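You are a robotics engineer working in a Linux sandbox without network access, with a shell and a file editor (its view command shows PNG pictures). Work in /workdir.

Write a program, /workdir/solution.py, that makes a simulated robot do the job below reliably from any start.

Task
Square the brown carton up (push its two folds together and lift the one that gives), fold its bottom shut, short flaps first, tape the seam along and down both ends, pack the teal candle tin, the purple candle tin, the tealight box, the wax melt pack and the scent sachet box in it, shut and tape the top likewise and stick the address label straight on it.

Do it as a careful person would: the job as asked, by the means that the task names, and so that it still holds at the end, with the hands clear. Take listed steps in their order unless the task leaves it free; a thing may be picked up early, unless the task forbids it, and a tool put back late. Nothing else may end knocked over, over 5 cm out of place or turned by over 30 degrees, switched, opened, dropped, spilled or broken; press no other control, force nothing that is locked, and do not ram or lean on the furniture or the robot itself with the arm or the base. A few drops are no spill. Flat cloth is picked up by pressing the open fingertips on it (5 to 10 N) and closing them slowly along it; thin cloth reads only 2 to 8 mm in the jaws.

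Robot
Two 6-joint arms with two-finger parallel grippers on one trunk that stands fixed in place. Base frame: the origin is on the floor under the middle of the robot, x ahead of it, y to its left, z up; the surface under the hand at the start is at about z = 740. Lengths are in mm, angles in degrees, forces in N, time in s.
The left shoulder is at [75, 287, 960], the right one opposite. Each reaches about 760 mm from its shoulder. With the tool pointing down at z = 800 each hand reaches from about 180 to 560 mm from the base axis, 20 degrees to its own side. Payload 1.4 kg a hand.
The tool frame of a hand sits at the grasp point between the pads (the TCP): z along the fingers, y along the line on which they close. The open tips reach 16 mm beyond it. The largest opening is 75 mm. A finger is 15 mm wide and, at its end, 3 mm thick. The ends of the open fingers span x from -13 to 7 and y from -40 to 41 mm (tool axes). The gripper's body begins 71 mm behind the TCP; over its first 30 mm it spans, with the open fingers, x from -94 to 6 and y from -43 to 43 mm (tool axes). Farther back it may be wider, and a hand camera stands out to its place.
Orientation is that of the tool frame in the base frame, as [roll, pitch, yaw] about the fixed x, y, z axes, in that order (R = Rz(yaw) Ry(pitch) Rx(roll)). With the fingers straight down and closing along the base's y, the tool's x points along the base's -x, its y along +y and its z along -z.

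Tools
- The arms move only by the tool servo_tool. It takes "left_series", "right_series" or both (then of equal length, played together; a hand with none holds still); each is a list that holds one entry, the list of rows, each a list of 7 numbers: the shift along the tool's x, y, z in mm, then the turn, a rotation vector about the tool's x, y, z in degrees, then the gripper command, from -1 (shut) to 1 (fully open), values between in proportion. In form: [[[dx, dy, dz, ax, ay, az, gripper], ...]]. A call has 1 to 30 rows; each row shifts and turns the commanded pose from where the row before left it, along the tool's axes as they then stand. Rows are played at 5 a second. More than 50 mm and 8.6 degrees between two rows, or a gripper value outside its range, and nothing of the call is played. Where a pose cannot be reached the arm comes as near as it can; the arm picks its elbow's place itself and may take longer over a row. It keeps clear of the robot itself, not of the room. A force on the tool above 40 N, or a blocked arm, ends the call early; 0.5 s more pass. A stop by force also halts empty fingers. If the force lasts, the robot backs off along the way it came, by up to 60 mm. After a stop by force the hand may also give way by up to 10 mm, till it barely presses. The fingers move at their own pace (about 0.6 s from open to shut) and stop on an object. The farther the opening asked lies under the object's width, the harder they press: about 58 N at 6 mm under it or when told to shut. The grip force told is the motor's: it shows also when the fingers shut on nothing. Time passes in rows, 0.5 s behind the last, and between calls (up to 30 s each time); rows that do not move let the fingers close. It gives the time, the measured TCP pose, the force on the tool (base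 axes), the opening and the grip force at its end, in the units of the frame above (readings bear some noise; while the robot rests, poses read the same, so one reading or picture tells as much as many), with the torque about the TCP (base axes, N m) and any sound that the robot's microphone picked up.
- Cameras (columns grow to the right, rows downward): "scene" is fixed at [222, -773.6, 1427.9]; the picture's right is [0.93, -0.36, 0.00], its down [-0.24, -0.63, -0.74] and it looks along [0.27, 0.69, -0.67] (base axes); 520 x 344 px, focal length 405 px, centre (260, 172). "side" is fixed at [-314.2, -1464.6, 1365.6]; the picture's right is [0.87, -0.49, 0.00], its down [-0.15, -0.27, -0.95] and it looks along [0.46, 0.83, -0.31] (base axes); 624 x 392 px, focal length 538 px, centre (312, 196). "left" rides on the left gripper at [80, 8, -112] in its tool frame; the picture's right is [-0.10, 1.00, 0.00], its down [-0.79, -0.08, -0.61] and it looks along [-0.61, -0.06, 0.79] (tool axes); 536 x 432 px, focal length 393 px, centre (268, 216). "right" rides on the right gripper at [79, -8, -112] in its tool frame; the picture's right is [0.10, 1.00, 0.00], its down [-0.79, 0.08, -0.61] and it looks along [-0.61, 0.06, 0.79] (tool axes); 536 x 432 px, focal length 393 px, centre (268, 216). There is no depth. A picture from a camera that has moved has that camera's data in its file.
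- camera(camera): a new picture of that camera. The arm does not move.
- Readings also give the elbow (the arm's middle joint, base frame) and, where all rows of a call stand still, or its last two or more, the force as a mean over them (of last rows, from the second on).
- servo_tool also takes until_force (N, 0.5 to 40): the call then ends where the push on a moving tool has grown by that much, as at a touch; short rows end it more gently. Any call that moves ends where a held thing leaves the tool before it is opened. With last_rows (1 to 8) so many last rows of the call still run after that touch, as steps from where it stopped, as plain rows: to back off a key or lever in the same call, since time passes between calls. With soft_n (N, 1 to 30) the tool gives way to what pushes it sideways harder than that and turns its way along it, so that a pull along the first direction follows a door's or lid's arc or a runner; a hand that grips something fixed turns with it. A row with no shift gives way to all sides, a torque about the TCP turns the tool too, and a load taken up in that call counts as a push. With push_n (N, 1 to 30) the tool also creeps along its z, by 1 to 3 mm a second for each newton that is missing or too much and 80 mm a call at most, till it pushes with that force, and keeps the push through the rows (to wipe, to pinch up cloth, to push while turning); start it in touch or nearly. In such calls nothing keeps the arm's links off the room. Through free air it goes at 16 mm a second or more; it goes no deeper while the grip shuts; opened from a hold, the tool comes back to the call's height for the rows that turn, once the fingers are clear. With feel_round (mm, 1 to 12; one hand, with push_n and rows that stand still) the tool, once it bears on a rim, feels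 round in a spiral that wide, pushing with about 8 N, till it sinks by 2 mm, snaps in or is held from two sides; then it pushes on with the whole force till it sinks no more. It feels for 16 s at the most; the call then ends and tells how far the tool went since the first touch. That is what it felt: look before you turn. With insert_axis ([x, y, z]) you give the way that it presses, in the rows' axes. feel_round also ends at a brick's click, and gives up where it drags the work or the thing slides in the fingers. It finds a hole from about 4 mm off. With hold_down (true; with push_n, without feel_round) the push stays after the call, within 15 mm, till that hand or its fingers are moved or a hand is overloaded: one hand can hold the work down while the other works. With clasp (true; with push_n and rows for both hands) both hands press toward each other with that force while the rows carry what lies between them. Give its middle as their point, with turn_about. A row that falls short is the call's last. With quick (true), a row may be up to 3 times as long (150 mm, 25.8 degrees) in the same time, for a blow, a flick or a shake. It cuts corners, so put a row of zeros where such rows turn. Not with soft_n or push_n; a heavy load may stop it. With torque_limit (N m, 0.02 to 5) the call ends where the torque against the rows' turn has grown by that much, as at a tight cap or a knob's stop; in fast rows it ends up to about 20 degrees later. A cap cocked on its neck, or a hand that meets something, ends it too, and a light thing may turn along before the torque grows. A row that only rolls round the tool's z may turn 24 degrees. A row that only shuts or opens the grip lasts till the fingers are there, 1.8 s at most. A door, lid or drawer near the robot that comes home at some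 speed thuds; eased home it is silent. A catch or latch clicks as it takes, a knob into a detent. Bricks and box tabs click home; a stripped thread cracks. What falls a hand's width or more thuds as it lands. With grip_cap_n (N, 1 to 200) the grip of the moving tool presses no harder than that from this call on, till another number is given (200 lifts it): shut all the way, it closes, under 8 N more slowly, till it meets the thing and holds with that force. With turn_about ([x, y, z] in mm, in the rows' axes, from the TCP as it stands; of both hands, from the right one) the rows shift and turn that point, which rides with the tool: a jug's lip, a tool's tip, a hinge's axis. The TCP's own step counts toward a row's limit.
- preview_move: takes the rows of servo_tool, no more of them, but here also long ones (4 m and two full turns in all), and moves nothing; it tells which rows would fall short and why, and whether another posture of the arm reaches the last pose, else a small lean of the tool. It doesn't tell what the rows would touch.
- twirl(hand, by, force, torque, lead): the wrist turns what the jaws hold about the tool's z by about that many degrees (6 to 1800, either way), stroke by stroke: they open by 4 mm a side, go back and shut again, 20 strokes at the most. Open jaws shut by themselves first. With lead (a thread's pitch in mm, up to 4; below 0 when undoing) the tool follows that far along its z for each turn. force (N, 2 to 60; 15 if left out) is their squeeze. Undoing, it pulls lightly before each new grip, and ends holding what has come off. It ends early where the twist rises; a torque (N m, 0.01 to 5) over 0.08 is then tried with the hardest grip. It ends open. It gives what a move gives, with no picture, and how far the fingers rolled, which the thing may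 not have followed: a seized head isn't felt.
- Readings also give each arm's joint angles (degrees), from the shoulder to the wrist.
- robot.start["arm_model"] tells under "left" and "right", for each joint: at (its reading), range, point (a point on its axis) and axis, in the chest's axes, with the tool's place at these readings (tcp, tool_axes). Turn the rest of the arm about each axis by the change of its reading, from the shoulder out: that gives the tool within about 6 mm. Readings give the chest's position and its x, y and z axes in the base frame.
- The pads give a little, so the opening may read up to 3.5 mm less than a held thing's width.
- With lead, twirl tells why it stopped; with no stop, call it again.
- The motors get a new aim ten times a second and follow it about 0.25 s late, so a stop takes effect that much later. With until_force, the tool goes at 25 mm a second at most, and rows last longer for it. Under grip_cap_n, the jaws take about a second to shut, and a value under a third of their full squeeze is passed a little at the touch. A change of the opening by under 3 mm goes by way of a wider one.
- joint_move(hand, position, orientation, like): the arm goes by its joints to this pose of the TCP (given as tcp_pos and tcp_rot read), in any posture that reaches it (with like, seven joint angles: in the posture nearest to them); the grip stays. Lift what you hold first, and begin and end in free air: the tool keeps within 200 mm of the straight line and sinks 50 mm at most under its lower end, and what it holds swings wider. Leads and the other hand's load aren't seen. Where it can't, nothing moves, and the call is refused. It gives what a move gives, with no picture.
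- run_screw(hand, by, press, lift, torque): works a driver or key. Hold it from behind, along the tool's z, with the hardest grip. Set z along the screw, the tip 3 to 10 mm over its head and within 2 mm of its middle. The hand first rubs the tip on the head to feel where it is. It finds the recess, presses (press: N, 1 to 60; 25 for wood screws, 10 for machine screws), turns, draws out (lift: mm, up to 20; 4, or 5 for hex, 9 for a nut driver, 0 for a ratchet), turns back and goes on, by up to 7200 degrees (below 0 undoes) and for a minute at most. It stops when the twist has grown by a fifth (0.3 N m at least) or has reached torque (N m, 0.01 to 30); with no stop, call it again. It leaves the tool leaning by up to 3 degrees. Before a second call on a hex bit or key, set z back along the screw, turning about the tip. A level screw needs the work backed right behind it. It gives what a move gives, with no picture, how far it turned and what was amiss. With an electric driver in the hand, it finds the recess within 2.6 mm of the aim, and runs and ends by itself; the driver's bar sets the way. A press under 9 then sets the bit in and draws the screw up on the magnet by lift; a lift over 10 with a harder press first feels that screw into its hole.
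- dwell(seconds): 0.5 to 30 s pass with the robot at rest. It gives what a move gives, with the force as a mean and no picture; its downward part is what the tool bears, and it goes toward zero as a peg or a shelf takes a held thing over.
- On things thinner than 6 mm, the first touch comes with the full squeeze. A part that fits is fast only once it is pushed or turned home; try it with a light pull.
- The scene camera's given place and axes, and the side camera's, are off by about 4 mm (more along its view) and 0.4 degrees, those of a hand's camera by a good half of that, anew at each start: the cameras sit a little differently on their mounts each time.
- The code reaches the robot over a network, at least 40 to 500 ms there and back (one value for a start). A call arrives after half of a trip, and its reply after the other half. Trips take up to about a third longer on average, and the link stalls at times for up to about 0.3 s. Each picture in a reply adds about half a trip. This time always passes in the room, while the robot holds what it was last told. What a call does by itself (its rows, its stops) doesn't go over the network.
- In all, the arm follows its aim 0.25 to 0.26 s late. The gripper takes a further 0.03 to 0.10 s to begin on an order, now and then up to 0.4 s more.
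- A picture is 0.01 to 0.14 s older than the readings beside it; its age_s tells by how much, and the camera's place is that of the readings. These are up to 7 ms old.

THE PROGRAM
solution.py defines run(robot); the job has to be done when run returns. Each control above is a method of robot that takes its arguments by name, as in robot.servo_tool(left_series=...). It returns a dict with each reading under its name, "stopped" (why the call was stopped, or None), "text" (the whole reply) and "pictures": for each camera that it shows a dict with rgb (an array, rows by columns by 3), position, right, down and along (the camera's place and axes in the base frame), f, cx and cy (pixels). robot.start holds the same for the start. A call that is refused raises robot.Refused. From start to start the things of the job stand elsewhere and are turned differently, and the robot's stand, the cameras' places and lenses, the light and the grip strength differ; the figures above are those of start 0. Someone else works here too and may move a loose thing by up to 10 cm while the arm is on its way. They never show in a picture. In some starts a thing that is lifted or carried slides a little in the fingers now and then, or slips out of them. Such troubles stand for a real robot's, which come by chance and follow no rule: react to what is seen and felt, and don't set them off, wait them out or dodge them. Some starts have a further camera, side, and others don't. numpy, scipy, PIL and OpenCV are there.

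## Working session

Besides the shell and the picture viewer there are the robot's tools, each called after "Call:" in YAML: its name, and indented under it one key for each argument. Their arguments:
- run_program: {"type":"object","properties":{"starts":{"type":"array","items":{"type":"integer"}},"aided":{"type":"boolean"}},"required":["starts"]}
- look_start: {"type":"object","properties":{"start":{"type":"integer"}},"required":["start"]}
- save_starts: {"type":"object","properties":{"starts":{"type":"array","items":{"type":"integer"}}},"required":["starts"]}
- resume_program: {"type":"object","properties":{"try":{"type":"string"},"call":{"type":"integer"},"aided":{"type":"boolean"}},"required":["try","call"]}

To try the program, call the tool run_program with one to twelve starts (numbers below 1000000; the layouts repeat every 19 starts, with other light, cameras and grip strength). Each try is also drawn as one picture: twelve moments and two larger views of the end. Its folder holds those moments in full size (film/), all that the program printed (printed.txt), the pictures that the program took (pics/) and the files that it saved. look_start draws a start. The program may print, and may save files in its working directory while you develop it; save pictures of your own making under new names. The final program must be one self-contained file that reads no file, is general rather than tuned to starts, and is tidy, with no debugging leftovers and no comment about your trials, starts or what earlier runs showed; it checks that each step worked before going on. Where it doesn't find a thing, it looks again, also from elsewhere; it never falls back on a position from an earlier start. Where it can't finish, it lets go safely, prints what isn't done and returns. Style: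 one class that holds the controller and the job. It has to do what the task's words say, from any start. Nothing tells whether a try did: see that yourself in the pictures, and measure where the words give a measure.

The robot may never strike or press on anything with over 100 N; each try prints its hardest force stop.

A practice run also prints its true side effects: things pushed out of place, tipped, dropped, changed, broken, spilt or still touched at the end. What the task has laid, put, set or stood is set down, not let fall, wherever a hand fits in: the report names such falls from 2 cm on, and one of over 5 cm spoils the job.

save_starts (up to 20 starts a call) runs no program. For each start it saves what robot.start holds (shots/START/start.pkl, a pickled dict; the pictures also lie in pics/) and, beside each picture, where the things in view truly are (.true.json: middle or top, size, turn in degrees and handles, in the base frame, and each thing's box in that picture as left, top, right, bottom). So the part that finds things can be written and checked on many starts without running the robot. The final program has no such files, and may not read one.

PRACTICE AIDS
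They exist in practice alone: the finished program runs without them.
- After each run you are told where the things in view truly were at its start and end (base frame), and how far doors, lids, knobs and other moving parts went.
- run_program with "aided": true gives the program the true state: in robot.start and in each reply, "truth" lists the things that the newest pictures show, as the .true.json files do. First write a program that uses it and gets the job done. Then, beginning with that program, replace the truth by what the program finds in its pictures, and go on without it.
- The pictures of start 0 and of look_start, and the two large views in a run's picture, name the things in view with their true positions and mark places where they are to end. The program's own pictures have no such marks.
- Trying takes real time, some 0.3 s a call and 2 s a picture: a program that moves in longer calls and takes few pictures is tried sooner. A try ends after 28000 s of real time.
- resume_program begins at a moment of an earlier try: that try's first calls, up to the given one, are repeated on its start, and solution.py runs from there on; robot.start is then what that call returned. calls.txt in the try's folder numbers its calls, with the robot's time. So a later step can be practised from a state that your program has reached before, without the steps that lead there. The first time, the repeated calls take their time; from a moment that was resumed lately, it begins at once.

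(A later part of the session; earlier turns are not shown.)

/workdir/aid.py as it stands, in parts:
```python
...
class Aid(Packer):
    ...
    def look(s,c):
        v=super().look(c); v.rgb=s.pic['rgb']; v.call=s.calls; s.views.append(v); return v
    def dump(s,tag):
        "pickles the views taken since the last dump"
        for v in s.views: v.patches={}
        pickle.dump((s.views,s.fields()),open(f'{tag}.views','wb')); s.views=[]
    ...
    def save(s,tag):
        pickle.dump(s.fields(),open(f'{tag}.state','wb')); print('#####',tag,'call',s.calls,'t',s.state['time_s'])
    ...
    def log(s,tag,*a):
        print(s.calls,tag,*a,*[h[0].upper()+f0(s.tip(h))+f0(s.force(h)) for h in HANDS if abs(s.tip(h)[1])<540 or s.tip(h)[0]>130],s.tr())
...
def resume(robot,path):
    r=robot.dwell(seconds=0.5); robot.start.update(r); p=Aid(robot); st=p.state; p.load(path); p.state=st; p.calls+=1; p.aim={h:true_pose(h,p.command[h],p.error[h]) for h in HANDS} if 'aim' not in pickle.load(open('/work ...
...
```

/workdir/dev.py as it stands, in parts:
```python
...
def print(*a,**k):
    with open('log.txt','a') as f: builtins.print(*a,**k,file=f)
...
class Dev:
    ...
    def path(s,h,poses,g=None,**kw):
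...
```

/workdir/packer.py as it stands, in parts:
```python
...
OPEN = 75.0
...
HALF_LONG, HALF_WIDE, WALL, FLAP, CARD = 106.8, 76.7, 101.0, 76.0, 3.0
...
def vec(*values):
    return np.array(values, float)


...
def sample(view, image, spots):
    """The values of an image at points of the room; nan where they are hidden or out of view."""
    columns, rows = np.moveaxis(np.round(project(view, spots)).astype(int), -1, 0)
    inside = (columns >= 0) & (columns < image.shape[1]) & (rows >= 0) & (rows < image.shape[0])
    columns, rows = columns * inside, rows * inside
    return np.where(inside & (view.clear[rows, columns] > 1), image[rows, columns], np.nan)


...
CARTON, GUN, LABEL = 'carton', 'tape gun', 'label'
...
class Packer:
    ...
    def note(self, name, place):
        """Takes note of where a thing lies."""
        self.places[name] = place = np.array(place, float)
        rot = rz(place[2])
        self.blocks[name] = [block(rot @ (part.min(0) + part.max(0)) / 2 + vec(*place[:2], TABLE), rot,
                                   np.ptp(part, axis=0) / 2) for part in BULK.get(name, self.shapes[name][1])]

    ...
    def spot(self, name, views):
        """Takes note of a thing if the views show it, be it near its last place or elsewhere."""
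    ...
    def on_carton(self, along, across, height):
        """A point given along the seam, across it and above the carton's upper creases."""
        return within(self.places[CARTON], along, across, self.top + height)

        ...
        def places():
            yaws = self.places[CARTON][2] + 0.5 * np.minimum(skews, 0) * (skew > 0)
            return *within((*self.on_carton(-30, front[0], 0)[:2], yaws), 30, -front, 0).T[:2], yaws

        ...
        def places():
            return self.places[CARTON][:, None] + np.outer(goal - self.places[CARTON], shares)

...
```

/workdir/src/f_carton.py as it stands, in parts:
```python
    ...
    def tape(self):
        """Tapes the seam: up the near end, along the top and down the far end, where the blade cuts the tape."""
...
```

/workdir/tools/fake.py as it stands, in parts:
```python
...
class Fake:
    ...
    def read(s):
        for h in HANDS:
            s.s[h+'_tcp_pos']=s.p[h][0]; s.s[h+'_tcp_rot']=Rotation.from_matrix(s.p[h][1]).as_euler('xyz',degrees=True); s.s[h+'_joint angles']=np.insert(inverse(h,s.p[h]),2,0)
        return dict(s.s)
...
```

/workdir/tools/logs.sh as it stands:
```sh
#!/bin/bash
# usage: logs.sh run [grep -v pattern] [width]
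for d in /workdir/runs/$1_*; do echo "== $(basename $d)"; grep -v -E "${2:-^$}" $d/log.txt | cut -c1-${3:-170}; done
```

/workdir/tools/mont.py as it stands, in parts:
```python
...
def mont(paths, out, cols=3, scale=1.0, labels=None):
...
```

```bash
cd /workdir && cat src/f_carton.py; cat aid.py; cat solution.py; cat tools/l.sh tools/build.sh; ls tools
```

```text
    # Flaps

    def folding(self, short, starts, ends, radii, asides):
        """Takes the free hands to two opposite flaps. Returns their paths for folding them and for letting them go.

        For the left and the right flap there are the angles from and to which it goes and the finger's distance
        from its crease. asides is the range for where along the creases the fingers push.
        """
        shares = np.concatenate([[0, 0], np.linspace(0, 1, 9), [0.8, 0.62, 0.45]])
        gaps = vec(35, 20, *[4] * 10, 12, 30)
        angles = np.array([start + (end - start) * shares for start, end in zip(starts, ends)])

        def make(aside, *stances):
            paths = {}
            for k, hand in enumerate(HANDS):
                outward = rz(self.places[CARTON][2] + 90 * short + 90 * SIDE[hand])
                flap = outward @ ry(-angles[k])
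                hinge = self.on_carton(0, 0, -4 * short) + outward[:, 0] * (HALF_LONG if short else HALF_WIDE)
                tips = hinge + radii[k] * flap[..., 2] + gaps[:, None] * flap[..., 0]
                tips[0] += (100 - radii[k]) * UP
                lean = outward @ ry(stances[6 + k] * (0.5 - shares) * (ends[k] > starts[k])) @ outward.T
                paths[hand] = at_tip(tips + SIDE[hand] * aside[..., None] * outward[:, 1],
                                     lean @ tool(*stances[3 * k:3 * k + 3]))
            return {hand: path for hand, path in paths.items() if hand not in self.holding}

        def touched():
            return standing_blocks(self.places[CARTON], self.top,
                                   *((tuple(angles), 0) if short else (90, tuple(angles[::-1]))))

        self.blocks[CARTON] = standing_blocks(self.places[CARTON], self.top,
                                              *((starts, 0) if short else (90, starts[::-1])))
        return spelled(make, self.approach(CARTON, make, [asides] + STANCES + [(-20, 0, 50)] * 2,
                                           lambda: self.obstacles(CARTON), touched, 0))

    def fold(self, paths):
        """Folds flaps along their paths; a hand that holds the carton keeps it in its place."""
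        still = {hand: [self.pose(hand)] * 8 for hand in self.holding}
        self.play({hand: path[1:3] for hand, path in paths.items()}, step=15)
        lag = self.follow({**still, **{hand: path[3:11] for hand, path in paths.items()}}, 14)
        self.log('held', round(lag))

    def keep_down(self, hand, path, force):
        """Presses on a folded flap, which also keeps the carton from sliding."""
        self.move(hand, pushing(hand, path[10], -force * UP), step=5)
        self.holding.add(hand)

    def let_go(self, paths):
        self.play({hand: path[10:] for hand, path in paths.items()}, step=10)
        self.holding -= set(paths)
        self.log('let go')

    def shut_short_flaps(self, packed):
        """Folds the short flaps far in and holds them for a while, so that they spring back to level.

        The goods stop the left one too early for that. Returns the paths of the hand that stays on it.
        """
        paths = self.folding(True, (0, 0), (135 if packed else 155, 155), (48, 48),
                             (-45, -40, -35) if packed else (-45, 0, 45))
        self.fold(paths)
        self.wait(15)
        if not packed:
            return self.let_go(paths)
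        self.keep_down('left', paths['left'], 12)
        self.let_go({'right': paths.pop('right')})
        return paths

    def shut_long_flaps(self, pinning):
        """Folds the near and then the far long flap, while the other hand holds the carton. They spring half open."""
        near = self.folding(False, (0, 0), (0, 90), (42, 62), (-45, 0, 45))
        self.fold(near)
        self.keep_down('right', near['right'], 13)
        self.let_go(pinning or {'left': near['left']})
        far = self.folding(False, (0, 90), (90, 90), (60, 60), (0, 55, 75))
        self.fold(far)
        self.wait(8)
        self.let_go({**near, **far})
        self.reshape((153, self.top, 50))

    # The tape gun

    def gun_pose(self, place, mount, height=0):
        """The pose in which a hand holds the gun that lies at a place.

        The mount tells where on the handle the hand grips, and its yaw and pitch against the gun.
        """
        along, yaw, pitch = mount
        return within(place, along, GUN_GRIP[1], GUN_HEIGHT + height), tool(place[2] + yaw, pitch)

    def take_gun(self, mounts, goal=None):
        """Takes the gun with a mount from these ranges, so that it can be laid down at the goal."""
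        def make(*mount):
            places = np.repeat([self.places[GUN], self.places[GUN] if goal is None else goal], 2, 0).T
            return {'right': self.gun_pose(places, mount, vec(70, 0, 0, 60))}

        self.mount = self.approach(GUN, make, mounts, lambda: self.obstacles('table', GUN),
                                   lambda: self.blocks['table'], 52, ['right'])
        self.settle('right', self.gun_pose(self.places[GUN], self.mount, 50))
        self.move('right', self.gun_pose(self.places[GUN], self.mount), step=15)
        self.set_grip('right', 0, rest=2, grip_cap_n=200)
        self.log('gun', self.width('right'))
        grip, rot = vec(self.mount[0], *GUN_GRIP[1:]), tool(*self.mount[1:])
        self.held['right'] = np.column_stack([(GUN_BALLS[:, :3] - grip) @ rot, GUN_BALLS[:, 3]])
        self.weight['right'] = (GUN_CENTRE - grip) @ rot
        del self.blocks[GUN]
        self.shift('right', 30 * UP, step=15)

    def lay_gun(self, place):
        """Lays the gun down at a place."""
        down = self.gun_pose(place, self.mount)
        self.settle_over('right', down, 30)
        self.move('right', down, step=10)
        self.held['right'] = self.weight['right'] = None
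        self.move('right', down)
        self.set_grip('right', 52)
        self.shift('right', 70 * UP, step=20)
        self.note(GUN, place)

    def move_gun(self, goal):
        self.take_gun([(-125, -42, -41), (-1, 0, 1), (-10, 5, 52)], goal)
        self.lay_gun(goal)

    def ready_gun(self):
        """Lays the gun so that the hand can take it in the grip that tapes."""
        places = grid((max(400, self.front + 70), -600, 34), [(350, 430), (-640, -570), (28, 40)])
        self.move_gun(self.free_place(GUN, area((-160, 165), (-70, 65), 25), places))

    def taping(self, along, height, lean, push=0, press=0):
        """The aim that has the gun's roller at this point of the seam, where it exerts these forces."""
        yaw = self.places[CARTON][2]
        rot = gun_rotation(yaw, lean) @ tool(*self.mount[1:])
        roller = self.on_carton(along, 0, height)
        pose = roller - rot @ self.roller, rot
        return loaded('right', pose, (roller, rz(yaw) @ vec(push, 0, -press))) if push or press else pose

    def align_roller(self):
        """Finds with the left camera where the roller truly is, by the tape that runs round it."""
        self.roller = (ROLLER - GUN_GRIP) @ tool(*self.mount[1:])
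        self.travel('right', self.taping(150, 25, 0))
        for _ in range(3):
            self.settle('right', self.taping(145, 20, 0))
            view = self.look('left')
            pos, rot = self.pose('right')
            spots = points(*np.meshgrid(np.arange(-35, 6, 5), -12, np.arange(-70, 71), indexing='ij'))[:, 0]
            spots = pos + (self.roller + spots @ tool(*self.mount[1:])) @ rot.T
            taped = np.nan_to_num(sample(view, coloured(view, 'tape'), spots), nan=0.4).mean(0)
            marks = np.convolve(taped, [-1] * 10 + [1] * 48 + [-1] * 10, 'same')
            off = marks.argmax() - 70.5
            self.log('roller', off, marks.max().round(1))
            if marks.max() < 15:
                raise Slipped
            self.roller += vec(0, 0, off) @ tool(*self.mount[1:])
            if abs(off) < 4:
                return

    def roll(self, rows):
        """Leads the roller along rows of TAPING and steers it back to the seam after each."""
        across = rz(self.places[CARTON][2])[:, 1]
        for row in rows:
            if self.move('right', self.taping(*row), step=8):
                raise Failed('the tape gun was stopped')
            pos, rot = self.pose('right')
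            off = (self.on_carton(0, 0, 0) - pos - rot @ self.roller) @ across
            self.sag['right'] += 0.6 * np.clip(off, -6, 6) * across
            self.log('roll', row.round(), off.round(1), ((pos + rot @ self.roller - self.on_carton(0, 0, 0)) @ rz(self.places[CARTON][2])).round())
            if 'snap' in self.state.get('heard', ''):
                return True
        return False

    def hold_flaps(self):
        """Presses both long flaps down with the left hand's open fingers."""
        def make(pitch, along):
            return {'left': at_tip(self.on_carton(along, 0, vec(75, 20, 3)), tool(self.places[CARTON][2], pitch))}

        numbers = self.approach(CARTON, make, [(37, 40, 43), (-65, -60, -50)], lambda: self.obstacles(CARTON),
                                lambda: [], OPEN, ['left'])
        above, low, down = spelled(make, numbers)['left']
        self.settle('left', above)
        self.move('left', low, step=10)
        self.set_grip('left', 50)
        self.move('left', pushing('left', down, -6 * UP), pushing('left', down, -14 * UP), step=5)
        self.holding.add('left')
        self.reshape((153, self.top, 90))
        self.spot(CARTON, [self.look('left')])
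        self.log('down')
        return down

    def hold_aside(self, down):
        """Takes the left hand out of the gun's way, to press on the carton beside the seam."""
        path = [self.taping(*row[:3]) for row in filled(TAPING[6:] + CUTTING, 2)]

        def make(along, *stance):
            pos, rot = at_tip(self.on_carton(along, 60, 3 + np.zeros(len(path))), tool(*stance))
            return {'left': (pos, rot), 'right': tuple(np.array(parts) + 0 * like for parts, like
                                                       in zip(zip(*path), (pos, rot)))}

        numbers, _ = self.plan(make, [(-85, -40, 50), (-110, -45, 30), (0, 25, 60), (-60, -25, 10)],
                               self.obstacles(CARTON), self.blocks[CARTON], 0)
        aside = spelled(make, numbers)['left'][0]
        back = -rz(self.places[CARTON][2])[:, 0]
        self.move('left', down, shifted(down, 22 * UP + 5 * back), shifted(down, 42 * UP + 30 * back), step=10)
        self.gather({'left': shifted(aside, 30 * UP)})
        self.move('left', aside, pushing('left', aside, -14 * UP), step=8)
        return aside

    def tape(self):
        """Tapes the seam: up the near end, along the top and down the far end, where the blade cuts the tape."""
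        down = self.hold_flaps()
        self.take_gun([(-43, -42, -41), (179, 180, 181), (-16, -15, -14)])
        self.align_roller()
        self.settle('right', self.taping(145, -55, 0), step=15)
        self.roll(filled(TAPING[:7], 2))
        self.cam('left')
        self.holding.add('right')
        aside = self.hold_aside(down)
        self.holding.remove('right')
        self.roll(filled(TAPING[6:], 2)[1:])
        self.cam('scene')
        self.roll(filled(TAPING[-1:] + CUTTING, 8)[1:])
        self.move('right', self.taping(-170, -55, 25), self.taping(-180, 30, 35), step=12)
        self.move('left', aside, shifted(aside, 50 * UP), step=15)
        self.holding.clear()
        self.log('taped')
        self.park('left')
        self.lay_gun(self.places[GUN])
"development wrapper: truth, logging, saved state"
import sys,os,builtins,pickle,traceback,time
sys.path.insert(0,'/workdir')
from packer import *
import packer,dev
from dev import f0,f1,ypr
np.set_printoptions(precision=1,suppress=True,linewidth=170)
print=dev.print
def draw(v,sets,colour=(0,255,0)):
    im=v.rgb[:,:,::-1].copy(); im[v.clear==0]//=2
    for parts in sets:
        for part in parts:
            if ((part-v.camera[0])@v.camera[1])[:,2].min()>10: cv2.polylines(im,[cv2.convexHull(np.int32(np.round(project(v,part)*16)))],True,colour,1,cv2.LINE_AA,4)
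    return im[::-1,::-1].copy() if v.name in HANDS else im
def near(r):
    H=[]
    for h in HANDS:
        pose=(vec(*r[h+'_tcp_pos']),Rotation.from_euler('xyz',r[h+'_tcp_rot'],degrees=True).as_matrix()); H.append(hull(h,inverse(h,pose),r[h+'_grip_width']))
    (a,ra),(b,rb)=H; D=np.linalg.norm(a[:,None]-b,axis=-1)-ra[:,None]-rb; i,j=np.unravel_index(D.argmin(),D.shape)
    open('/workdir/view/meets.txt','a').write(repr([r[h+k] for h in HANDS for k in('_tcp_pos','_tcp_rot','_grip_width')])+'\n')
    return f'gap {D.min():.0f} balls {i-len(a)},{j-len(b)}'
class Aid(Packer):
    def __init__(s,robot):
        s.T={}; s.calls=0; s.views=[]; s.last=[]
        class R:
            start=robot.start; Refused=robot.Refused
            def __getattr__(_,k):
                def f(**kw):
                    r=getattr(robot,k)(**kw); s.calls+=1; s.keep(r)
                    if k=='camera': s.pic=r['pictures'][kw['camera']]
                    if r.get('stopped'): print('  STOP',s.calls,r['stopped'])
                    for kk,v in r.items():
                        if 'out of reach' in kk: print('  !!',s.calls,kk[:5],v[:90],near(r) if 'other arm' in v else '')
                        if 'heard' in kk and 'rip' not in v: print('  sound',s.calls,v)
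                    return r
                return f
        super().__init__(R()); s.keep(robot.start)
    def keep(s,r):
        if r.get('truth'):
            s.last=r['truth']
            for t in r['truth']:
                n=t['name']
                if n=='candle tin':
                    d=[(np.linalg.norm(np.subtract(s.T[k]['centre'],t['centre']))+abs(wrap(s.T[k]['yaw']-t['yaw']))*.2 if k in s.T else 45,k) for k in('tin0','tin1')]; n=min(d)[1]
                s.T[n]=t
    def cam(s,c):
        try: return s.robot.camera(camera=c)
        except s.robot.Refused: pass
    def look(s,c):
        v=super().look(c); v.rgb=s.pic['rgb']; v.call=s.calls; s.views.append(v); return v
    def dump(s,tag):
        "pickles the views taken since the last dump"
        for v in s.views: v.patches={}
        pickle.dump((s.views,s.fields()),open(f'{tag}.views','wb')); s.views=[]
    def fields(s): return {k:v for k,v in s.__dict__.items() if k not in('robot','views','pic')}
    def save(s,tag):
        pickle.dump(s.fields(),open(f'{tag}.state','wb')); print('#####',tag,'call',s.calls,'t',s.state['time_s'])
    def load(s,path): s.__dict__.update(pickle.load(open('/workdir/runs/'+path+'.state','rb')))
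    def tr(s):
        o=[]
        W={t['name'].split()[2]:t for t in s.last if t['name'].endswith(' wall')}
        if VERB[0] and W and not any(t['name']=='brown carton' for t in s.last):
            n,t=list(W.items())[0]; o.append(f"{n}{f0(t['centre'])}a{np.degrees(np.arcsin(abs(t['axis'][2]))):.0f}")
        for t in s.last:
            n=t['name']
            if n=='brown carton': o.append(f"C{f0(t['centre'])}y{t['yaw']:.0f}t{t['tilt']}")
            elif n=='red tape gun' and t['centre'][2]>775: o.append(f"G{f0(t['centre'])}t{t['tilt']}")
            elif 'moves' in t and 'carton' in n and abs(t['now'])>3: o.append(''.join(w[0] for w in n.replace('back','k').split()[2:])+f"={t['now']:.0f}")
        return ' '.join(sorted(o))
    def log(s,tag,*a):
        print(s.calls,tag,*a,*[h[0].upper()+f0(s.tip(h))+f0(s.force(h)) for h in HANDS if abs(s.tip(h)[1])<540 or s.tip(h)[0]>130],s.tr())
def main(f):
    def run(robot):
        try: f(robot)
        except Exception: print(traceback.format_exc(limit=-2)); builtins.print('EXC')
    return run
def why(p,hand,path,solid,touched=(),width=0,other=None):
    q=inverse(hand,(np.array([x[0] for x in path]),np.array([x[1] for x in path]))); c,r=p.hull(hand,q,width)
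    o=[f'{hand} slack {slack(q).min():.0f}@{slack(q).argmin()} q{q[slack(q).argmin()].round()}']
    names={id(b):n for n,B in p.blocks.items() for b in B}
    for nm,B,k0 in (('solid',solid,0),('touched',touched,len(r)-BEHIND)):
        if not len(B) or np.isnan(q).any(): continue
        D=np.array([[clearance(c[:,k:k+1],r[k:k+1],[b]) for k in range(k0,len(r))] for b in B]); i=np.unravel_index(D.argmin(),D.shape)
        o.append(f'{nm} {D.min():.0f} {names.get(id(B[i[0]]),i[0])} ball {i[1]+k0-len(r)} moment {i[2]}')
    q2=p.joints(OTHER[hand])[None] if other is None else inverse(OTHER[hand],(np.array([x[0] for x in other]),np.array([x[1] for x in other])))
    g=spacing((c,r),p.hull(OTHER[hand],q2,None if other is None else width)); o.append(f'gap {g.min():.0f}@{g.argmin()}')
    return '; '.join(o)
def _plan(s,make,ranges,solid,touched=(),width=None,*a,**k):
    t=time.process_time(); x,mark=Packer.plan(s,make,ranges,solid,touched,width,*a,**k); who=make.__qualname__.split('.')[1]
    if who not in('peek','carrying') or mark<0.6: print(s.calls,'plan',who,f'{mark:.2f}',x.round(),f'{time.process_time()-t:.1f}s')
    if mark<0.4:
        paths=spelled(make,x)
        for h in paths: print('    why',why(s,h,paths[h],solid,touched,width,paths.get(OTHER[h])))
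    return x,mark
Aid.plan=_plan
def _spot(s,name,views):
    b=s.places.get(name); ok=Packer.spot(s,name,views); c,parts=s.shapes[name]
    if ok:
        pl=s.places[name]; a,sh=match(views,c,placed(parts,pl))
        print(s.calls,'spot',name,f0(pl),'moved',None if b is None else f0(pl-b),f'{a:.2f} {sh:.2f}','err',s.err(name))
    else: print(s.calls,'spot',name,'FAILED')
    for v in views:
        if hasattr(v,'rgb'): cv2.imwrite(f'v{v.call:03d}_{v.name}.jpg',draw(v,[placed(parts,s.places[name])] if name in s.places else []))
    return ok
Aid.spot=_spot
def _err(s,name):
    pl=s.places[name]
    if 'tin' in name: T=[t for k,t in s.T.items() if k.startswith('tin')]; t=min(T,key=lambda t:np.linalg.norm(t['centre'][:2]-pl[:2])) if T else None
    else: t=s.T.get({CARTON:'brown carton',GUN:'red tape gun',LABEL:'address label'}.get(name,name))
    if t is None: return None
    c=vec(*t['centre']); y=t['yaw']+90*(name==LABEL)
    if name==CARTON:
        if s.shapes[name][1][0][:,2].max()<20:
            if t not in s.last: return '?'
            c=c+rz(y)@vec(78.5,-2,0)
        else:
            W={t['name'].split()[2]:t for t in s.last if t['name'].endswith(' wall')}
            if 'left' in W and 'right' in W: a,b=(vec(*W[k]['centre']) for k in('left','right')); c=(a+b)/2; y=heading(b-a)
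            elif 'back' in W and t in s.last: c=(c+W['back']['centre'])/2
            else: return '?'
    return f0([*(pl[:2]-c[:2]),0 if 'tin' in name else wrap(pl[2]-y,180)])
Aid.err=_err
def resume(robot,path):
    r=robot.dwell(seconds=0.5); robot.start.update(r); p=Aid(robot); st=p.state; p.load(path); p.state=st; p.calls+=1; p.aim={h:true_pose(h,p.command[h],p.error[h]) for h in HANDS} if 'aim' not in pickle.load(open('/workdir/runs/'+path+'.state','rb')) else p.aim; return p
VERB=[0]
def _play(s,paths,*a,**k):
    if VERB[0]==2 and len(paths)==2 and len(paths['left'])>3:
        for goals in zip(*paths.values()):
            r=_play(s,{h:[g] for h,g in zip(paths,goals)},*a,**k)
        return r
    r=Packer.play(s,paths,*a,**k)
    if VERB[0]: print('   ',s.calls,*[h[0].upper()+f0(s.tip(h))+'lag'+f1(s.lag(h))+f0(s.force(h)) for h in paths],s.tr())
    return r
Aid.play=_play
import sys; sys.path.insert(0,'/workdir')
from aid import *
@main
def run(robot):
    p=resume(robot,'062_start17/ready')
    down=p.hold_flaps(); p.save('down')
    p.take_gun([(-43, -42, -41), (179, 180, 181), (-16, -15, -14)])
    p.roller = (ROLLER - GUN_GRIP) @ tool(*p.mount[1:])
    path=p.route('right',inverse('right',p.aim['right']),inverse('right',p.taping(150,25,0)))
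    for q in path[::max(1,len(path)//14)]:
        pose=forward('right',q)[0]; p.move('right',pose); p.cam('scene')
        g=[t for t in p.last if t['name']=='red tape gun']; pos,rot=p.pose('right')
        print(f0(pos),ypr(rot),p.width('right'),p.state['right_grasp_force'],f0(p.force('right')),'room',p.room('right',q).round(),f0((vec(*g[0]['centre'])-pos)@rot) if g else None)
#!/bin/bash
# usage: l.sh run [more grep -v] [width]: logs without hand positions
tools/logs.sh $1 "^  File|^      |^    [~^]|^\$|levels|plan shove 1${2:+|$2}" 400 | sed -E 's/ [LR]\([^)]*\)\([^)]*\)//g; s/np.float64//g' | cut -c1-${3:-170}
#!/bin/bash
cd /workdir; cat src/[a-y]_*.py > packer.py
build.sh
cal.py
cal2.py
cal3.py
cal4.py
col.py
crop.py
dry.py
fake.py
fitk.py
flipik.py
gunik.py
gunik2.py
guns.py
hull.py
hull2.py
kin0.py
l.sh
last.sh
lay.py
logs.sh
meet.py
mont.py
pics.py
plans.py
rect.py
sv.py
sv2.py
sv3.py
t.py
tab.py
work.py
work2.py
```

```bash
cd /workdir && ls runs/063_start17 runs/063_start17/pics | head -60; cat runs/063_start17/log.txt | cut -c1-220; cat tools/dry.py tools/mont.py; cat dev.py | head -40
```

```text
runs/063_start17:
calls.txt
down.state
film
film.png
log.txt
pics
printed.txt
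solution.py
v246_left.jpg
v249_right.jpg
v251_scene.jpg
v258_left.jpg
v260_right.jpg

runs/063_start17/pics:
289_left.json
289_left.png
293_right.json
293_right.png
295_scene.json
295_scene.png
302_left.json
302_left.png
304_right.json
304_right.png
310_scene.json
310_scene.png
312_scene.json
312_scene.png
314_scene.json
314_scene.png
316_scene.json
316_scene.png
318_scene.json
318_scene.png
320_scene.json
320_scene.png
322_scene.json
322_scene.png
324_scene.json
324_scene.png
326_scene.json
326_scene.png
328_scene.json
328_scene.png
330_scene.json
330_scene.png
332_scene.json
332_scene.png
334_scene.json
334_scene.png
336_scene.json
336_scene.png
338_scene.json
338_scene.png
242 plan hold_flaps 1.00 [ 40. -60.] 0.0s
246 spot carton FAILED
251 spot carton (438 -120 -60) moved (-7 6 4) 0.91 1.45 err ?
251 plan hold_flaps 1.00 [ 40. -60.] 0.0s
258 spot carton FAILED
258 down L(413 -72 922)(1 0 14) C(376 -162 866)y-62t90 fbf=90 kbf=89 kw=93 lbf=97 lw=87 rbf=90
##### down call 258 t 519.8
258 plan take_gun 1.00 [-42. 180. -15.] 0.1s
260 spot tape gun (405 -603 34) moved (-9 -3 -0) 1.00 0.60 err (9 17 2)
263 gun 21.8 L(413 -72 922)(0 -0 13) R(384 -638 754)(1 -1 2) C(376 -162 866)y-62t90 fbf=90 kbf=89 kw=93 lbf=97 lw=87 rbf=90
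(379 -640 795) [-146.4  -14.6    0.1] 21.7 60.4 (0 -1 -5) room 29.0 (23 -13 9)
(410 -622 839) [-130.9  -15.5    9.5] 21.7 59.9 (3 -5 -4) room 64.0 (21 -16 8)
(437 -599 880) [-115.3  -13.6   18.8] 21.7 59.6 (-0 1 -6) room 80.0 (19 -19 6)
(459 -571 923) [-100.    -8.7   27.7] 21.7 60.3 (-1 1 -6) room 84.0 (20 -22 6)
(476 -541 963) [-86.4  -1.4  34.9] 21.7 60.2 (-0 1 -7) room 88.0 (21 -24 5)
(487 -508 1004) [-74.    7.8  40.8] 21.7 59.7 (2 -3 -4) room 90.0 (23 -26 4)
(495 -474 1043) [-62.5  18.6  44.4] 21.7 60.1 (-0 0 -5) room 71.0 (26 -28 3)
(496 -439 1081) [-51.3  30.4  45.8] 21.7 59.8 (1 -1 -5) room 62.0 (28 -29 2)
(494 -404 1119) [-39.9  42.8  45.7] 21.7 60.4 (2 -1 -2) room 64.0 (30 -28 0)
(486 -369 1156) [-25.9  55.7  40.9] 21.7 60.0 (1 -1 -4) room 74.0 (32 -28 -0)
(472 -333 1192) [-4.4 67.6 28.3] 21.7 59.6 (-0 -0 -6) room 92.0 (33 -27 -1)
(463 -309 1214) [23.9 73.7  5.1] 21.7 60.2 (2 0 -3) room 103.0 (34 -26 -1)
(484 -302 1189) [26.6 73.8  2.9] 21.7 59.9 (-0 0 -3) room 85.0 (33 -26 -1)
(506 -294 1161) [26.4 73.9  3. ] 21.7 60.5 (2 -1 -3) room 62.0 (35 -26 -0)
(521 -282 1131) [26.1 73.8  3.6] 21.7 59.9 (-1 0 -3) room 40.0 (34 -27 0)
"plans on a saved state with the kinematic stand-in"
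import sys; sys.path.insert(0,'/workdir'); sys.path.insert(0,'/workdir/tools')
import aid,dev,builtins
from aid import *
from fake import Fake
aid.print=builtins.print
class Dry(Aid):
        st=pickle.load(open('/workdir/runs/'+path+'.state','rb'))
        r=Fake(17,dict(st['command'])); Packer.__init__(s,r); s.__dict__.update(st); s.state=r.start; s.state['stopped']=None; r.s['stopped']=None
    def look(s,c): return None
    def spot(s,n,v): return True
    def log(s,*a): pass
    def cam(s,c): pass
    def feel(s,steps,count,give): return {h:s.tip(h)+(17 if np.abs(steps[h][2])<1 else 9)*steps[h]/np.linalg.norm(steps[h]) for h in steps}
import sys, cv2, numpy as np
def mont(paths, out, cols=3, scale=1.0, labels=None):
    ims=[cv2.imread(p) if isinstance(p,str) else p for p in paths]
    ims=[cv2.resize(i,None,fx=scale,fy=scale,interpolation=cv2.INTER_CUBIC if scale>1 else cv2.INTER_AREA) for i in ims]
    h=max(i.shape[0] for i in ims); w=max(i.shape[1] for i in ims)
    rows=(len(ims)+cols-1)//cols
    M=np.zeros((rows*h,cols*w,3),np.uint8)
    for k,i in enumerate(ims):
        r,c=divmod(k,cols)
        M[r*h:r*h+i.shape[0],c*w:c*w+i.shape[1]]=i
        lab=labels[k] if labels else (paths[k].split('/')[-1] if isinstance(paths[k],str) else str(k))
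        cv2.putText(M,lab,(c*w+3,r*h+14),cv2.FONT_HERSHEY_SIMPLEX,0.45,(0,255,255),1)
    cv2.imwrite(out,M)
if __name__=='__main__':
    mont(sys.argv[4:],sys.argv[1],int(sys.argv[2]),float(sys.argv[3]))
import numpy as np, pickle, cv2
from scipy.spatial.transform import Rotation as Rot
from kin import *
np.set_printoptions(precision=1,suppress=True,linewidth=170)
import builtins
def print(*a,**k):
    with open('log.txt','a') as f: builtins.print(*a,**k,file=f)
def f0(v): return '('+' '.join(f'{x:.0f}' for x in v)+')'
def f1(v): return '('+' '.join(f'{x:.1f}' for x in v)+')'
def pose(r,h):
    return np.array(r[h+'_tcp_pos'],float), Rot.from_euler('xyz', r[h+'_tcp_rot'], degrees=True).as_matrix()
def ang(R0,R1): return np.degrees(Rot.from_matrix(R0.T@R1).magnitude())
def ypr(R):
    a=Rot.from_matrix(R@DOWN).as_euler('ZYX',degrees=True); return np.array([a[0],-a[1],a[2]])
def dense(p0,R0,p1,R1,step=35,a=7):
    rv=Rot.from_matrix(R0.T@R1).as_rotvec()
    n=int(max(1,np.ceil(np.linalg.norm(p1-p0)/step),np.ceil(np.degrees(np.linalg.norm(rv))/a)))
    return [(p0+(p1-p0)*(i+1)/n,R0@Rot.from_rotvec(rv*(i+1)/n).as_matrix()) for i in range(n)]
def torows(p0,R0,poses,g):
    rows=[]
    for p,R in poses:
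        rows.append([*map(float,R0.T@(p-p0)),*map(float,Rot.from_matrix(R0.T@R).as_rotvec(degrees=True)),float(g)]); p0,R0=p,R
    return rows
class Dev:
    def __init__(s,robot):
        s.robot=robot; s.r=robot.start; s.g={h:(1 if s.r[h+'_grip_width']>70 else -1) for h in('left','right')}; s.n=0; s.showgun=False; s.cmd={}
    def st(s,h,tag=''):
        r=s.r; p,R=pose(r,h)
        ex=[(k,v) for k,v in r.items() if not k.startswith(('left_','right_','chest','truth','pictures','text','time_s','stopped','arm_model')) and 'joints allow' not in k]
        print(f"{s.n} {h[0]} {tag} p{f1(p)} {f0(ypr(R))} F{f0(r.get(h+'_mean force',r[h+'_wrist_force']))} w{r[h+'_grip_width']:.1f}",r['stopped'] or '',ex or '')
    def rows(s,h,rows,**kw):
        s.n+=1; s.r=s.robot.servo_tool(**{h+'_series':[rows]},**kw); return s.r
    def go(s,h,p,R,g=None,step=35,**kw):
        if g is not None: s.g[h]=g
        p0,R0=pose(s.r,h); P=dense(p0,R0,np.array(p,float),R,step)
        m=min(margin(h,*x) for x in P)
        if m<0: print('  !! margin',m)
        rows=torows(p0,R0,P,s.g[h])
        for i in range(0,len(rows),30): s.rows(h,rows[i:i+30],**kw)
        s.st(h,f'go {np.array(p,float)}')
```

View /workdir/view/a.png

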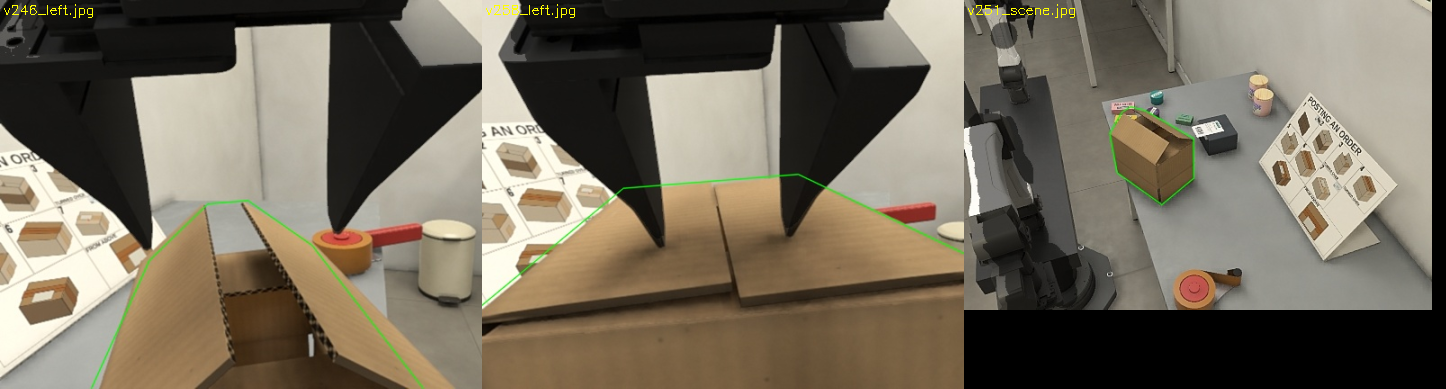

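```bash
cd /workdir && python3 - <<'E'
import re
s=open('src/f_carton.py').read()
s=s.replace("""                                lambda: [], OPEN, ['left'])
        above, low""","""                                lambda: [], OPEN)
        above, low""")
s=s.replace("""        self.spot(CARTON, [self.look('left')])
        self.log('down')
        return down
""","""        self.find_seam()
        self.log('down')
        return down

    def find_seam(self):
        \"\"\"Corrects the carton's place by the line that the left camera sees between the pressed flaps.\"\"\"
        view = self.look('left')
        along, across = np.arange(-90, 91, 6), np.arange(-30, 30.1, 0.5)
        shade = sample(view, view.hsv[..., 2], self.on_carton(along[:, None], across, CARD))
        lines = np.minimum(np.nan_to_num(np.abs(shade / ndimage.median_filter(shade, (1, 21)) - 1)), 0.15)
        middles, slopes = np.meshgrid(np.arange(-20, 20.1, 0.5), np.arange(-0.1, 0.101, 0.005))
        columns = np.round(2 * (middles[..., None] + slopes[..., None] * along - across[0])).astype(int)
        marks = lines[np.arange(len(along)), columns].mean(-1)
        middle, slope = middles.flat[marks.argmax()], slopes.flat[marks.argmax()]
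        self.log('seam', middle, np.degrees(slope).round(1), marks.max().round(3), np.median(marks).round(3))
        cv2.imwrite(f'seam{view.call}.png', np.hstack([np.nan_to_num(shade) * 200, lines * 1500]).repeat(6, 0))
        if marks.max() > 3 * np.median(marks):
            self.note(CARTON, vec(*self.on_carton(0, middle, 0)[:2], self.places[CARTON][2] + np.degrees(slope)))
""")
open('src/f_carton.py','w').write(s)
E
tools/build.sh
cat > solution.py <<'E'
import sys; sys.path.insert(0,'/workdir')
from aid import *
@main
def run(robot):
    p=resume(robot,'062_start17/ready')
    p.tape(); p.save('taped'); p.dump('v')
E
```

```text
(no output)
```

Call:
resume_program:
  try: "062_start17"
  call: 241
  aided: true

```text
start 17: the program ran to its end; ended at 615 s after 76 calls; force stops 0; side effects: none; picture: runs/064_start17/film.png
truly, at the start (base frame, mm): brown carton middle [523.0, -275.0, 742.0], turned -90.0 degrees; candle tin middle [574.0, -93.0, 759.0], turned 18.0 degrees; brown carton inside top [478.0, -275.0, 818.0], turned -90.0 degrees; candle tin middle [519.0, 170.0, 759.0], turned 50.0 degrees; tealight box middle [378.0, 59.0, 758.0], turned 87.0 degrees; wax melt pack middle [459.0, -36.0, 752.0], turned -107.0 degrees; scent sachet box middle [629.0, 112.0, 751.0], turned 145.0 degrees; address label middle [666.0, -40.0, 815.0], turned -90.0 degrees; brown carton left bottom flap middle [438.0, -245.0, 748.0], turned to 0.0 degrees (shut 90.0, open 0.0); brown carton front bottom flap middle [434.0, -275.0, 742.0], turned to 0.0 degrees (shut 90.0, open 0.0); brown carton left wall middle [523.0, -245.0, 748.0], turned to 2.0 degrees (shut 90.0, open 0.0); brown carton back bottom flap middle [434.0, -425.0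, 751.0], turned to 0.0 degrees (shut 90.0, open 0.0); brown carton left top flap middle [608.0, -245.0, 748.0], turned to 0.0 degrees (shut 90.0, open 0.0); brown carton right bottom flap middle [438.0, -455.0, 744.0], turned to -0.0 degrees (shut 90.0, open 0.0); brown carton back wall middle [523.0, -425.0, 751.0], turned to 178.0 degrees (shut 90.0, open 0.0); brown carton front top flap middle [612.0, -275.0, 742.0], turned to 0.0 degrees (shut 90.0, open 0.0)
truly, at the end (base frame, mm): brown carton middle [383.0, -169.0, 866.0], turned -58.0 degrees; candle tin middle [564.0, 274.0, 759.0], turned 19.0 degrees; brown carton inside top [448.0, -128.0, 911.0], turned -58.0 degrees; candle tin middle [519.0, 170.0, 759.0], turned 50.0 degrees; tealight box middle [413.0, 164.0, 758.0], turned 160.0 degrees; wax melt pack middle [422.0, 262.0, 752.0], turned -14.0 degrees; scent sachet box middle [629.0, 112.0, 751.0], turned 145.0 degrees; address label middle [666.0, -40.0, 815.0], turned -90.0 degrees; red tape gun middle [390.0, -619.0, 769.0], turned 32.0 degrees
truly, parts that move: brown carton left bottom flap turns from 90 (shut) to 0 (open) degrees: 0 at the start, 0 to 97.4 on the way, 97.3 at the end; brown carton front bottom flap turns from 90 (shut) to 0 (open) degrees: 0 at the start, 0 to 90.5 on the way, 89.7 at the end; brown carton left wall turns from 90 (shut) to 0 (open) degrees: 2 at the start, 2 to 87.5 on the way, 87.5 at the end; brown carton back bottom flap turns from 90 (shut) to 0 (open) degrees: 0 at the start, 0 to 90.3 on the way, 90.3 at the end; brown carton left top flap turns from 90 (shut) to 0 (open) degrees: 0 at the start, 0 to 0 on the way, 0 at the end; brown carton right bottom flap turns from 90 (shut) to 0 (open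) degrees: -0 at the start, -0 to 91.5 on the way, 90 at the end; brown carton back wall turns from 90 (shut) to 0 (open) degrees: 178 at the start, 92.5 to 178 on the way, 92.5 at the end; brown carton front top flap turns from 90 (shut) to 0 (open) degrees: 0 at the start, 0 to 2.1 on the way, 0.9 at the end
[ WARN:0@23.205] global loadsave.cpp:1063 imwrite_ Unsupported depth image for selected encoder is fallbacked to CV_8U.
```

```bash
cd /workdir && tools/l.sh 064; ls runs/064_start17 runs/064_start17/pics
```

```text
== 064_start17
242 plan hold_flaps 1.00 [ 40. -60.] 0.0s
246 spot carton (438 -125 -61) moved (-7 1 4) 0.97 0.98 err (-6 5 1)
253 seam 2.5 0.6 0.118 0.005 C(376 -163 866)y-62t90 fbf=90 kbf=89 kw=93 lbf=97 lw=87 rbf=90 rw=87
253 down C(376 -163 866)y-62t90 fbf=90 kbf=89 kw=93 lbf=97 lw=87 rbf=90 rw=87
253 plan take_gun 1.00 [-42. 180. -15.] 0.1s
255 spot tape gun (405 -604 33) moved (-9 -4 -1) 1.00 0.62 err (9 16 1)
258 gun 22.0 C(376 -163 866)y-62t90 fbf=90 kbf=89 kw=92 lbf=97 lw=87 rbf=91
263 roller 3.5 32.4 C(376 -163 866)y-62t90 G(534 -307 1087)t90 fbf=90 kbf=89 kw=92 lbf=97 lw=88 rbf=91
266 roll [120. -55.   0.   0.   0.] 3.7 [119.  -4. -57.] C(376 -163 866)y-62t90 G(527 -285 1010)t90 fbf=90 kbf=89 kw=92 lbf=97 lw=88 rbf=91
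267 roll [120. -55.   0.  -2.   0.] 2.2 [116.  -2. -56.] C(376 -163 866)y-62t90 G(528 -284 1010)t90 fbf=90 kbf=89 kw=92 lbf=97 lw=88 rbf=91
268 roll [120. -55.   0.  -5.   0.] 0.5 [113.  -1. -55.] C(376 -163 866)y-62t90 G(529 -283 1011)t90 fbf=90 kbf=89 kw=92 lbf=97 lw=88 rbf=92
269 roll [120. -38.   0.  -5.  -0.] -1.1 [114.   1. -40.] C(376 -163 866)y-62t90 G(530 -283 1025)t90 fbf=90 kbf=89 kw=92 lbf=97 lw=88 rbf=92
270 roll [120. -20.   0.  -5.  -1.] -2.1 [114.   2. -21.] C(376 -163 866)y-61t90 G(530 -283 1045)t90 fbf=90 kbf=89 kw=92 lbf=97 lw=88 rbf=92
271 roll [120. -10.   0.  -5.  -1.] -2.1 [113.   2.  -9.] C(376 -163 867)y-61t90 G(530 -283 1057)t91 fbf=90 kbf=89 kw=92 lbf=97 lw=88 rbf=92
272 roll [120.   0.   0.  -5.  -1.] 5.6 [75. -6.  5.] C(376 -163 866)y-62t90 G(515 -263 1064)t90 fbf=90 kbf=90 kw=92 lbf=97 lw=88 rbf=92
273 roll [118.   5.   2.  -4.   0.] 5.4 [71. -5.  5.] C(376 -163 866)y-62t90 G(513 -256 1065)t89 fbf=90 kbf=90 kw=92 lbf=97 lw=88 rbf=92
274 roll [117.  10.   3.  -4.   2.] 5.7 [74. -6.  6.] C(376 -163 866)y-62t90 G(513 -253 1067)t89 fbf=90 kbf=90 kw=92 lbf=97 lw=88 rbf=92
275 roll [112.  12.   4.  -3.   4.] 3.3 [74. -3.  5.] C(376 -163 866)y-62t90 G(513 -246 1070)t88 fbf=90 kbf=90 kw=92 lbf=97 lw=88 rbf=92
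276 roll [107.  14.   6.  -2.   5.] 1.2 [77. -1.  5.] C(376 -163 866)y-61t90 G(512 -241 1072)t88 fbf=90 kbf=90 kw=92 lbf=97 lw=88 rbf=92
277 roll [78. 14.  8. -2.  5.] -1.7 [57.  2.  5.] C(375 -163 866)y-61t90 G(500 -215 1075)t88 fbf=90 kbf=90 kw=92 lbf=97 lw=88 rbf=92
278 roll [50. 14. 10. -2.  5.] -0.6 [31.  1.  4.] C(375 -163 866)y-61t90 G(483 -186 1077)t88 fbf=90 kbf=90 kw=92 lbf=97 lw=88 rbf=92
279 plan hold_aside -0.25 [-85. -38.  56. -60.] 1.4s
    why left slack 16@0 q[ 20.  44.  78.  33.  18. -33.]; solid 83 robot ball -1 moment 0; touched 17 carton ball -42 moment 0; gap 9@10
    why right slack 31@16 q[ 54.  -8. 129. -15. 117.  -8.]; solid 99 robot ball -1 moment 14; touched 74 carton ball -10 moment 16; gap 9@10
283 roll [25. 14. 15. -2.  5.] -2.8 [5. 3. 4.] C(374 -164 866)y-61t90 G(465 -151 1079)t89 fbf=90 kbf=90 kw=92 lbf=97 lw=88 rbf=90
284 roll [ 0. 14. 20. -2.  5.] -2.8 [-19.   3.   5.] C(374 -164 866)y-61t90 G(445 -117 1081)t89 fbf=90 kbf=90 kw=92 lbf=97 lw=88 rbf=90
285 roll [-30.  14.  28.  -2.   5.] -5.4 [-48.   5.   5.] C(374 -164 866)y-61t90 G(421 -73 1081)t90 fbf=90 kbf=90 kw=92 lbf=97 lw=88 rbf=90
286 roll [-60.  14.  35.  -2.   5.] -7.5 [-78.   7.   6.] C(374 -164 866)y-61t90 G(396 -29 1078)t91 fbf=90 kbf=90 kw=92 lbf=97 lw=88 rbf=90
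287 roll [-84.  14.  42.  -2.   4.] -7.0 [-100.    7.    7.] C(374 -164 866)y-61t90 G(374 5 1074)t91 fbf=90 kbf=90 kw=92 lbf=97 lw=88 rbf=90
288 roll [-107.   14.   48.   -2.    4.] -0.0 [-122.    0.   -0.] C(375 -163 867)y-61t90 G(355 26 1062)t92 fbf=90 kbf=90 kw=92 lbf=97 lw=88 rbf=90
289 roll [-112.   12.   49.   -0.    4.] 5.1 [-113.   -5.    2.] C(375 -163 866)y-61t90 G(354 23 1062)t92 fbf=90 kbf=90 kw=92 lbf=97 lw=88 rbf=90
290 roll [-117.   10.   50.    1.    3.] 8.2 [-108.   -8.    4.] C(384 -167 867)y-58t90 G(352 25 1059)t92 fbf=90 kbf=90 kw=92 lbf=97 lw=88 rbf=90
291 roll [-118.    5.   50.    2.    2.] 4.8 [-107.   -5.    2.] C(385 -168 866)y-58t90 G(354 29 1056)t92 fbf=90 kbf=90 kw=92 lbf=97 lw=88 rbf=90
292 roll [-120.    0.   50.    3.    2.] 1.1 [-106.   -1.    1.] C(385 -168 866)y-58t90 G(356 34 1053)t92 fbf=90 kbf=90 kw=92 lbf=97 lw=88 rbf=90
293 roll [-120.  -10.   50.    4.    2.] -2.7 [-105.    3.    1.] C(385 -167 866)y-58t90 G(357 35 1053)t93 fbf=90 kbf=90 kw=92 lbf=97 lw=88 rbf=90
294 roll [-120.  -20.   50.    4.    2.] -4.1 [-107.    4.  -10.] C(384 -168 866)y-58t90 G(354 42 1040)t91 fbf=90 kbf=90 kw=92 lbf=97 lw=88 rbf=90
295 roll [-120.  -40.   50.    4.    2.] -9.8 [-107.   10.  -13.] C(384 -168 866)y-58t90 G(351 46 1037)t91 fbf=90 kbf=90 kw=92 lbf=97 lw=88 rbf=90
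296 roll [-120.  -60.   50.    4.    2.] -17.3 [-107.   17.  -16.] C(384 -168 866)y-58t90 G(348 52 1031)t91 fbf=90 kbf=90 kw=92 lbf=97 lw=88 rbf=90
298 roll [-120.  -60.   46.    4.    2.] -18.9 [-107.   19.  -16.] C(384 -168 866)y-58t90 G(351 43 1038)t91 fbf=90 kbf=90 kw=92 lbf=97 lw=88 rbf=90
299 roll [-120.  -60.   41.    4.    2.] -18.2 [-107.   18.  -15.] C(384 -168 866)y-58t90 G(355 31 1047)t92 fbf=90 kbf=90 kw=92 lbf=97 lw=88 rbf=90
300 roll [-120.  -60.   37.    4.    2.] -18.3 [-107.   18.  -14.] C(384 -168 866)y-58t90 G(360 19 1054)t93 fbf=90 kbf=90 kw=92 lbf=97 lw=88 rbf=90
301 roll [-120.  -60.   32.    4.    2.] -18.1 [-107.   18.  -13.] C(384 -168 866)y-58t90 G(364 6 1060)t94 fbf=90 kbf=90 kw=92 lbf=97 lw=88 rbf=90
302 roll [-120.  -60.   28.    4.    2.] -18.6 [-107.   19.  -12.] C(384 -168 866)y-58t90 G(369 -7 1064)t95 fbf=90 kbf=90 kw=92 lbf=97 lw=88 rbf=90
303 roll [-120.  -60.   24.    4.    2.] -19.3 [-107.   19.  -11.] C(384 -168 866)y-58t90 G(374 -21 1068)t96 fbf=90 kbf=90 kw=92 lbf=97 lw=88 rbf=90
304 roll [-120.  -60.   19.    4.    2.] -18.6 [-108.   19.  -10.] C(384 -168 866)y-58t90 G(379 -33 1069)t96 fbf=90 kbf=90 kw=92 lbf=97 lw=88 rbf=90
305 roll [-120.  -60.   15.    4.    2.] -17.5 [-108.   18.   -9.] C(383 -169 866)y-58t90 G(383 -45 1070)t97 fbf=90 kbf=90 kw=92 lbf=97 lw=88 rbf=90
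  !! 307 left  row 7 (row 7: the arm would meet the other arm; short by 5.0 mm and 0.0 degrees) gap 68 balls -4,-50
307 taped C(383 -169 866)y-58t90 G(308 46 1110)t90 fbf=90 kbf=90 kw=92 lbf=97 lw=88 rbf=90
  sound 309 snap
##### taped call 317 t 614.4
runs/064_start17:
calls.txt
film
film.png
log.txt
pics
printed.txt
seam253.png
solution.py
taped.state
v.views
v246_scene.jpg
v255_right.jpg

runs/064_start17/pics:
290_scene.json
290_scene.png
297_left.json
297_left.png
299_right.json
299_right.png
308_left.json
308_left.png
324_left.json
324_left.png
343_scene.json
343_scene.png
```

View /workdir/runs/064_start17/film.png

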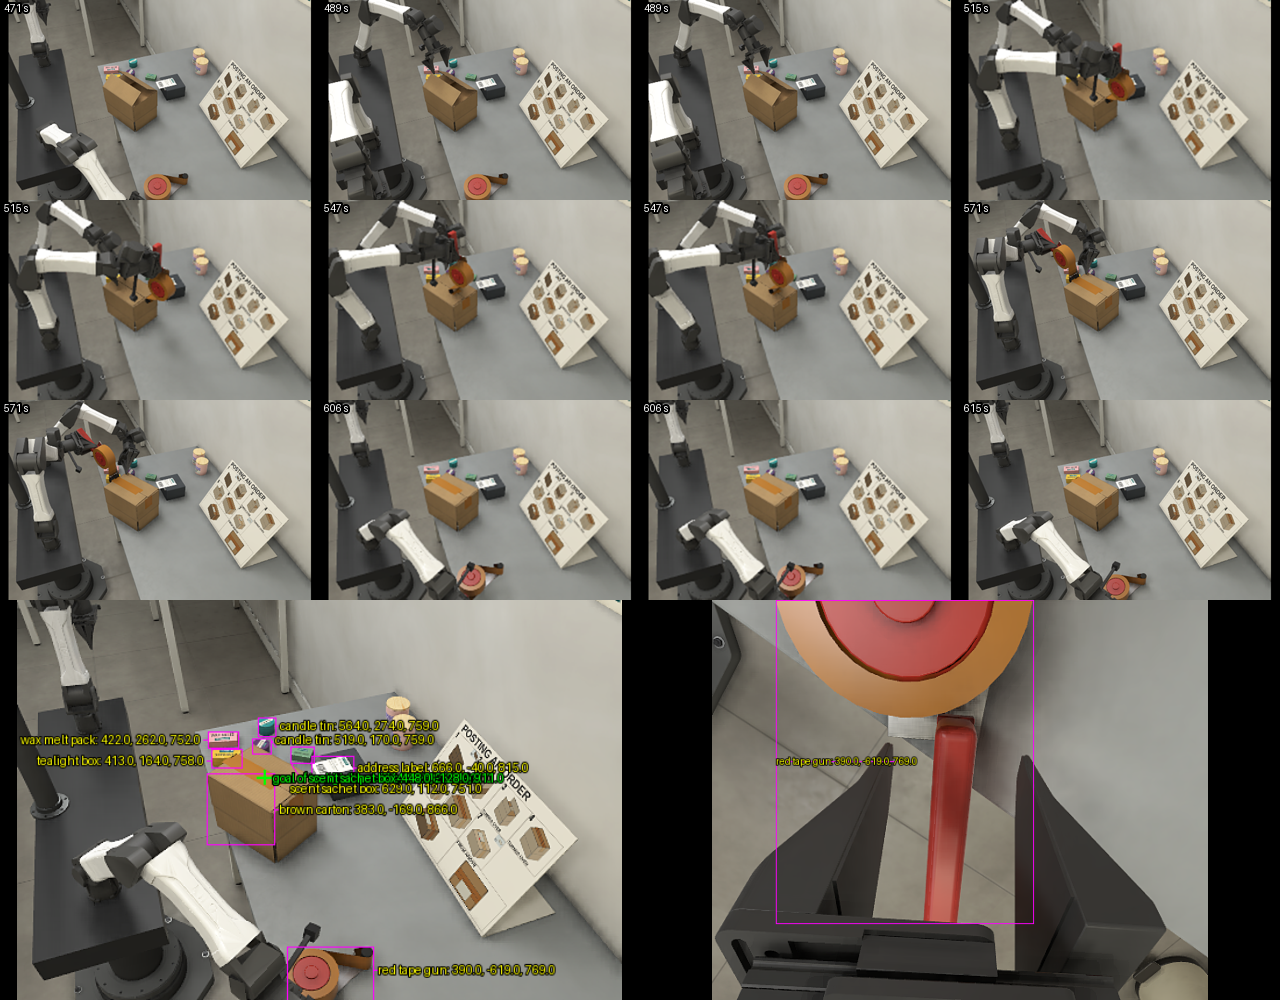

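```bash
cd /workdir && ls runs/064_start17/film; python3 - <<'E'
import cv2,sys,glob
sys.path.insert(0,'tools')
from mont import mont
d='runs/064_start17/'
a=[cv2.imread(d+'pics/'+n)[::-1,::-1].copy() for n in('308_left.png','324_left.png')]
s=cv2.imread(d+'pics/343_scene.png'); a.append(cv2.resize(s[20:200,100:320],None,fx=2.4,fy=2.4,interpolation=cv2.INTER_CUBIC))
f=sorted(glob.glob(d+'film/*'))
for k in (7,9):
    s=cv2.imread(f[k]); print(f[k],s.shape); a.append(cv2.resize(s[20:200,100:320],None,fx=2.4,fy=2.4,interpolation=cv2.INTER_CUBIC))
a.append(cv2.imread(d+'seam253.png'))
mont(a,'view/a.png',3)
E
```

```text
00_471s.png
01_489s.png
02_489s.png
03_515s.png
04_515s.png
05_547s.png
06_547s.png
07_571s.png
08_571s.png
09_606s.png
10_606s.png
11_615s.png
runs/064_start17/film/07_571s.png (400, 640, 3)
runs/064_start17/film/09_606s.png (400, 640, 3)
```

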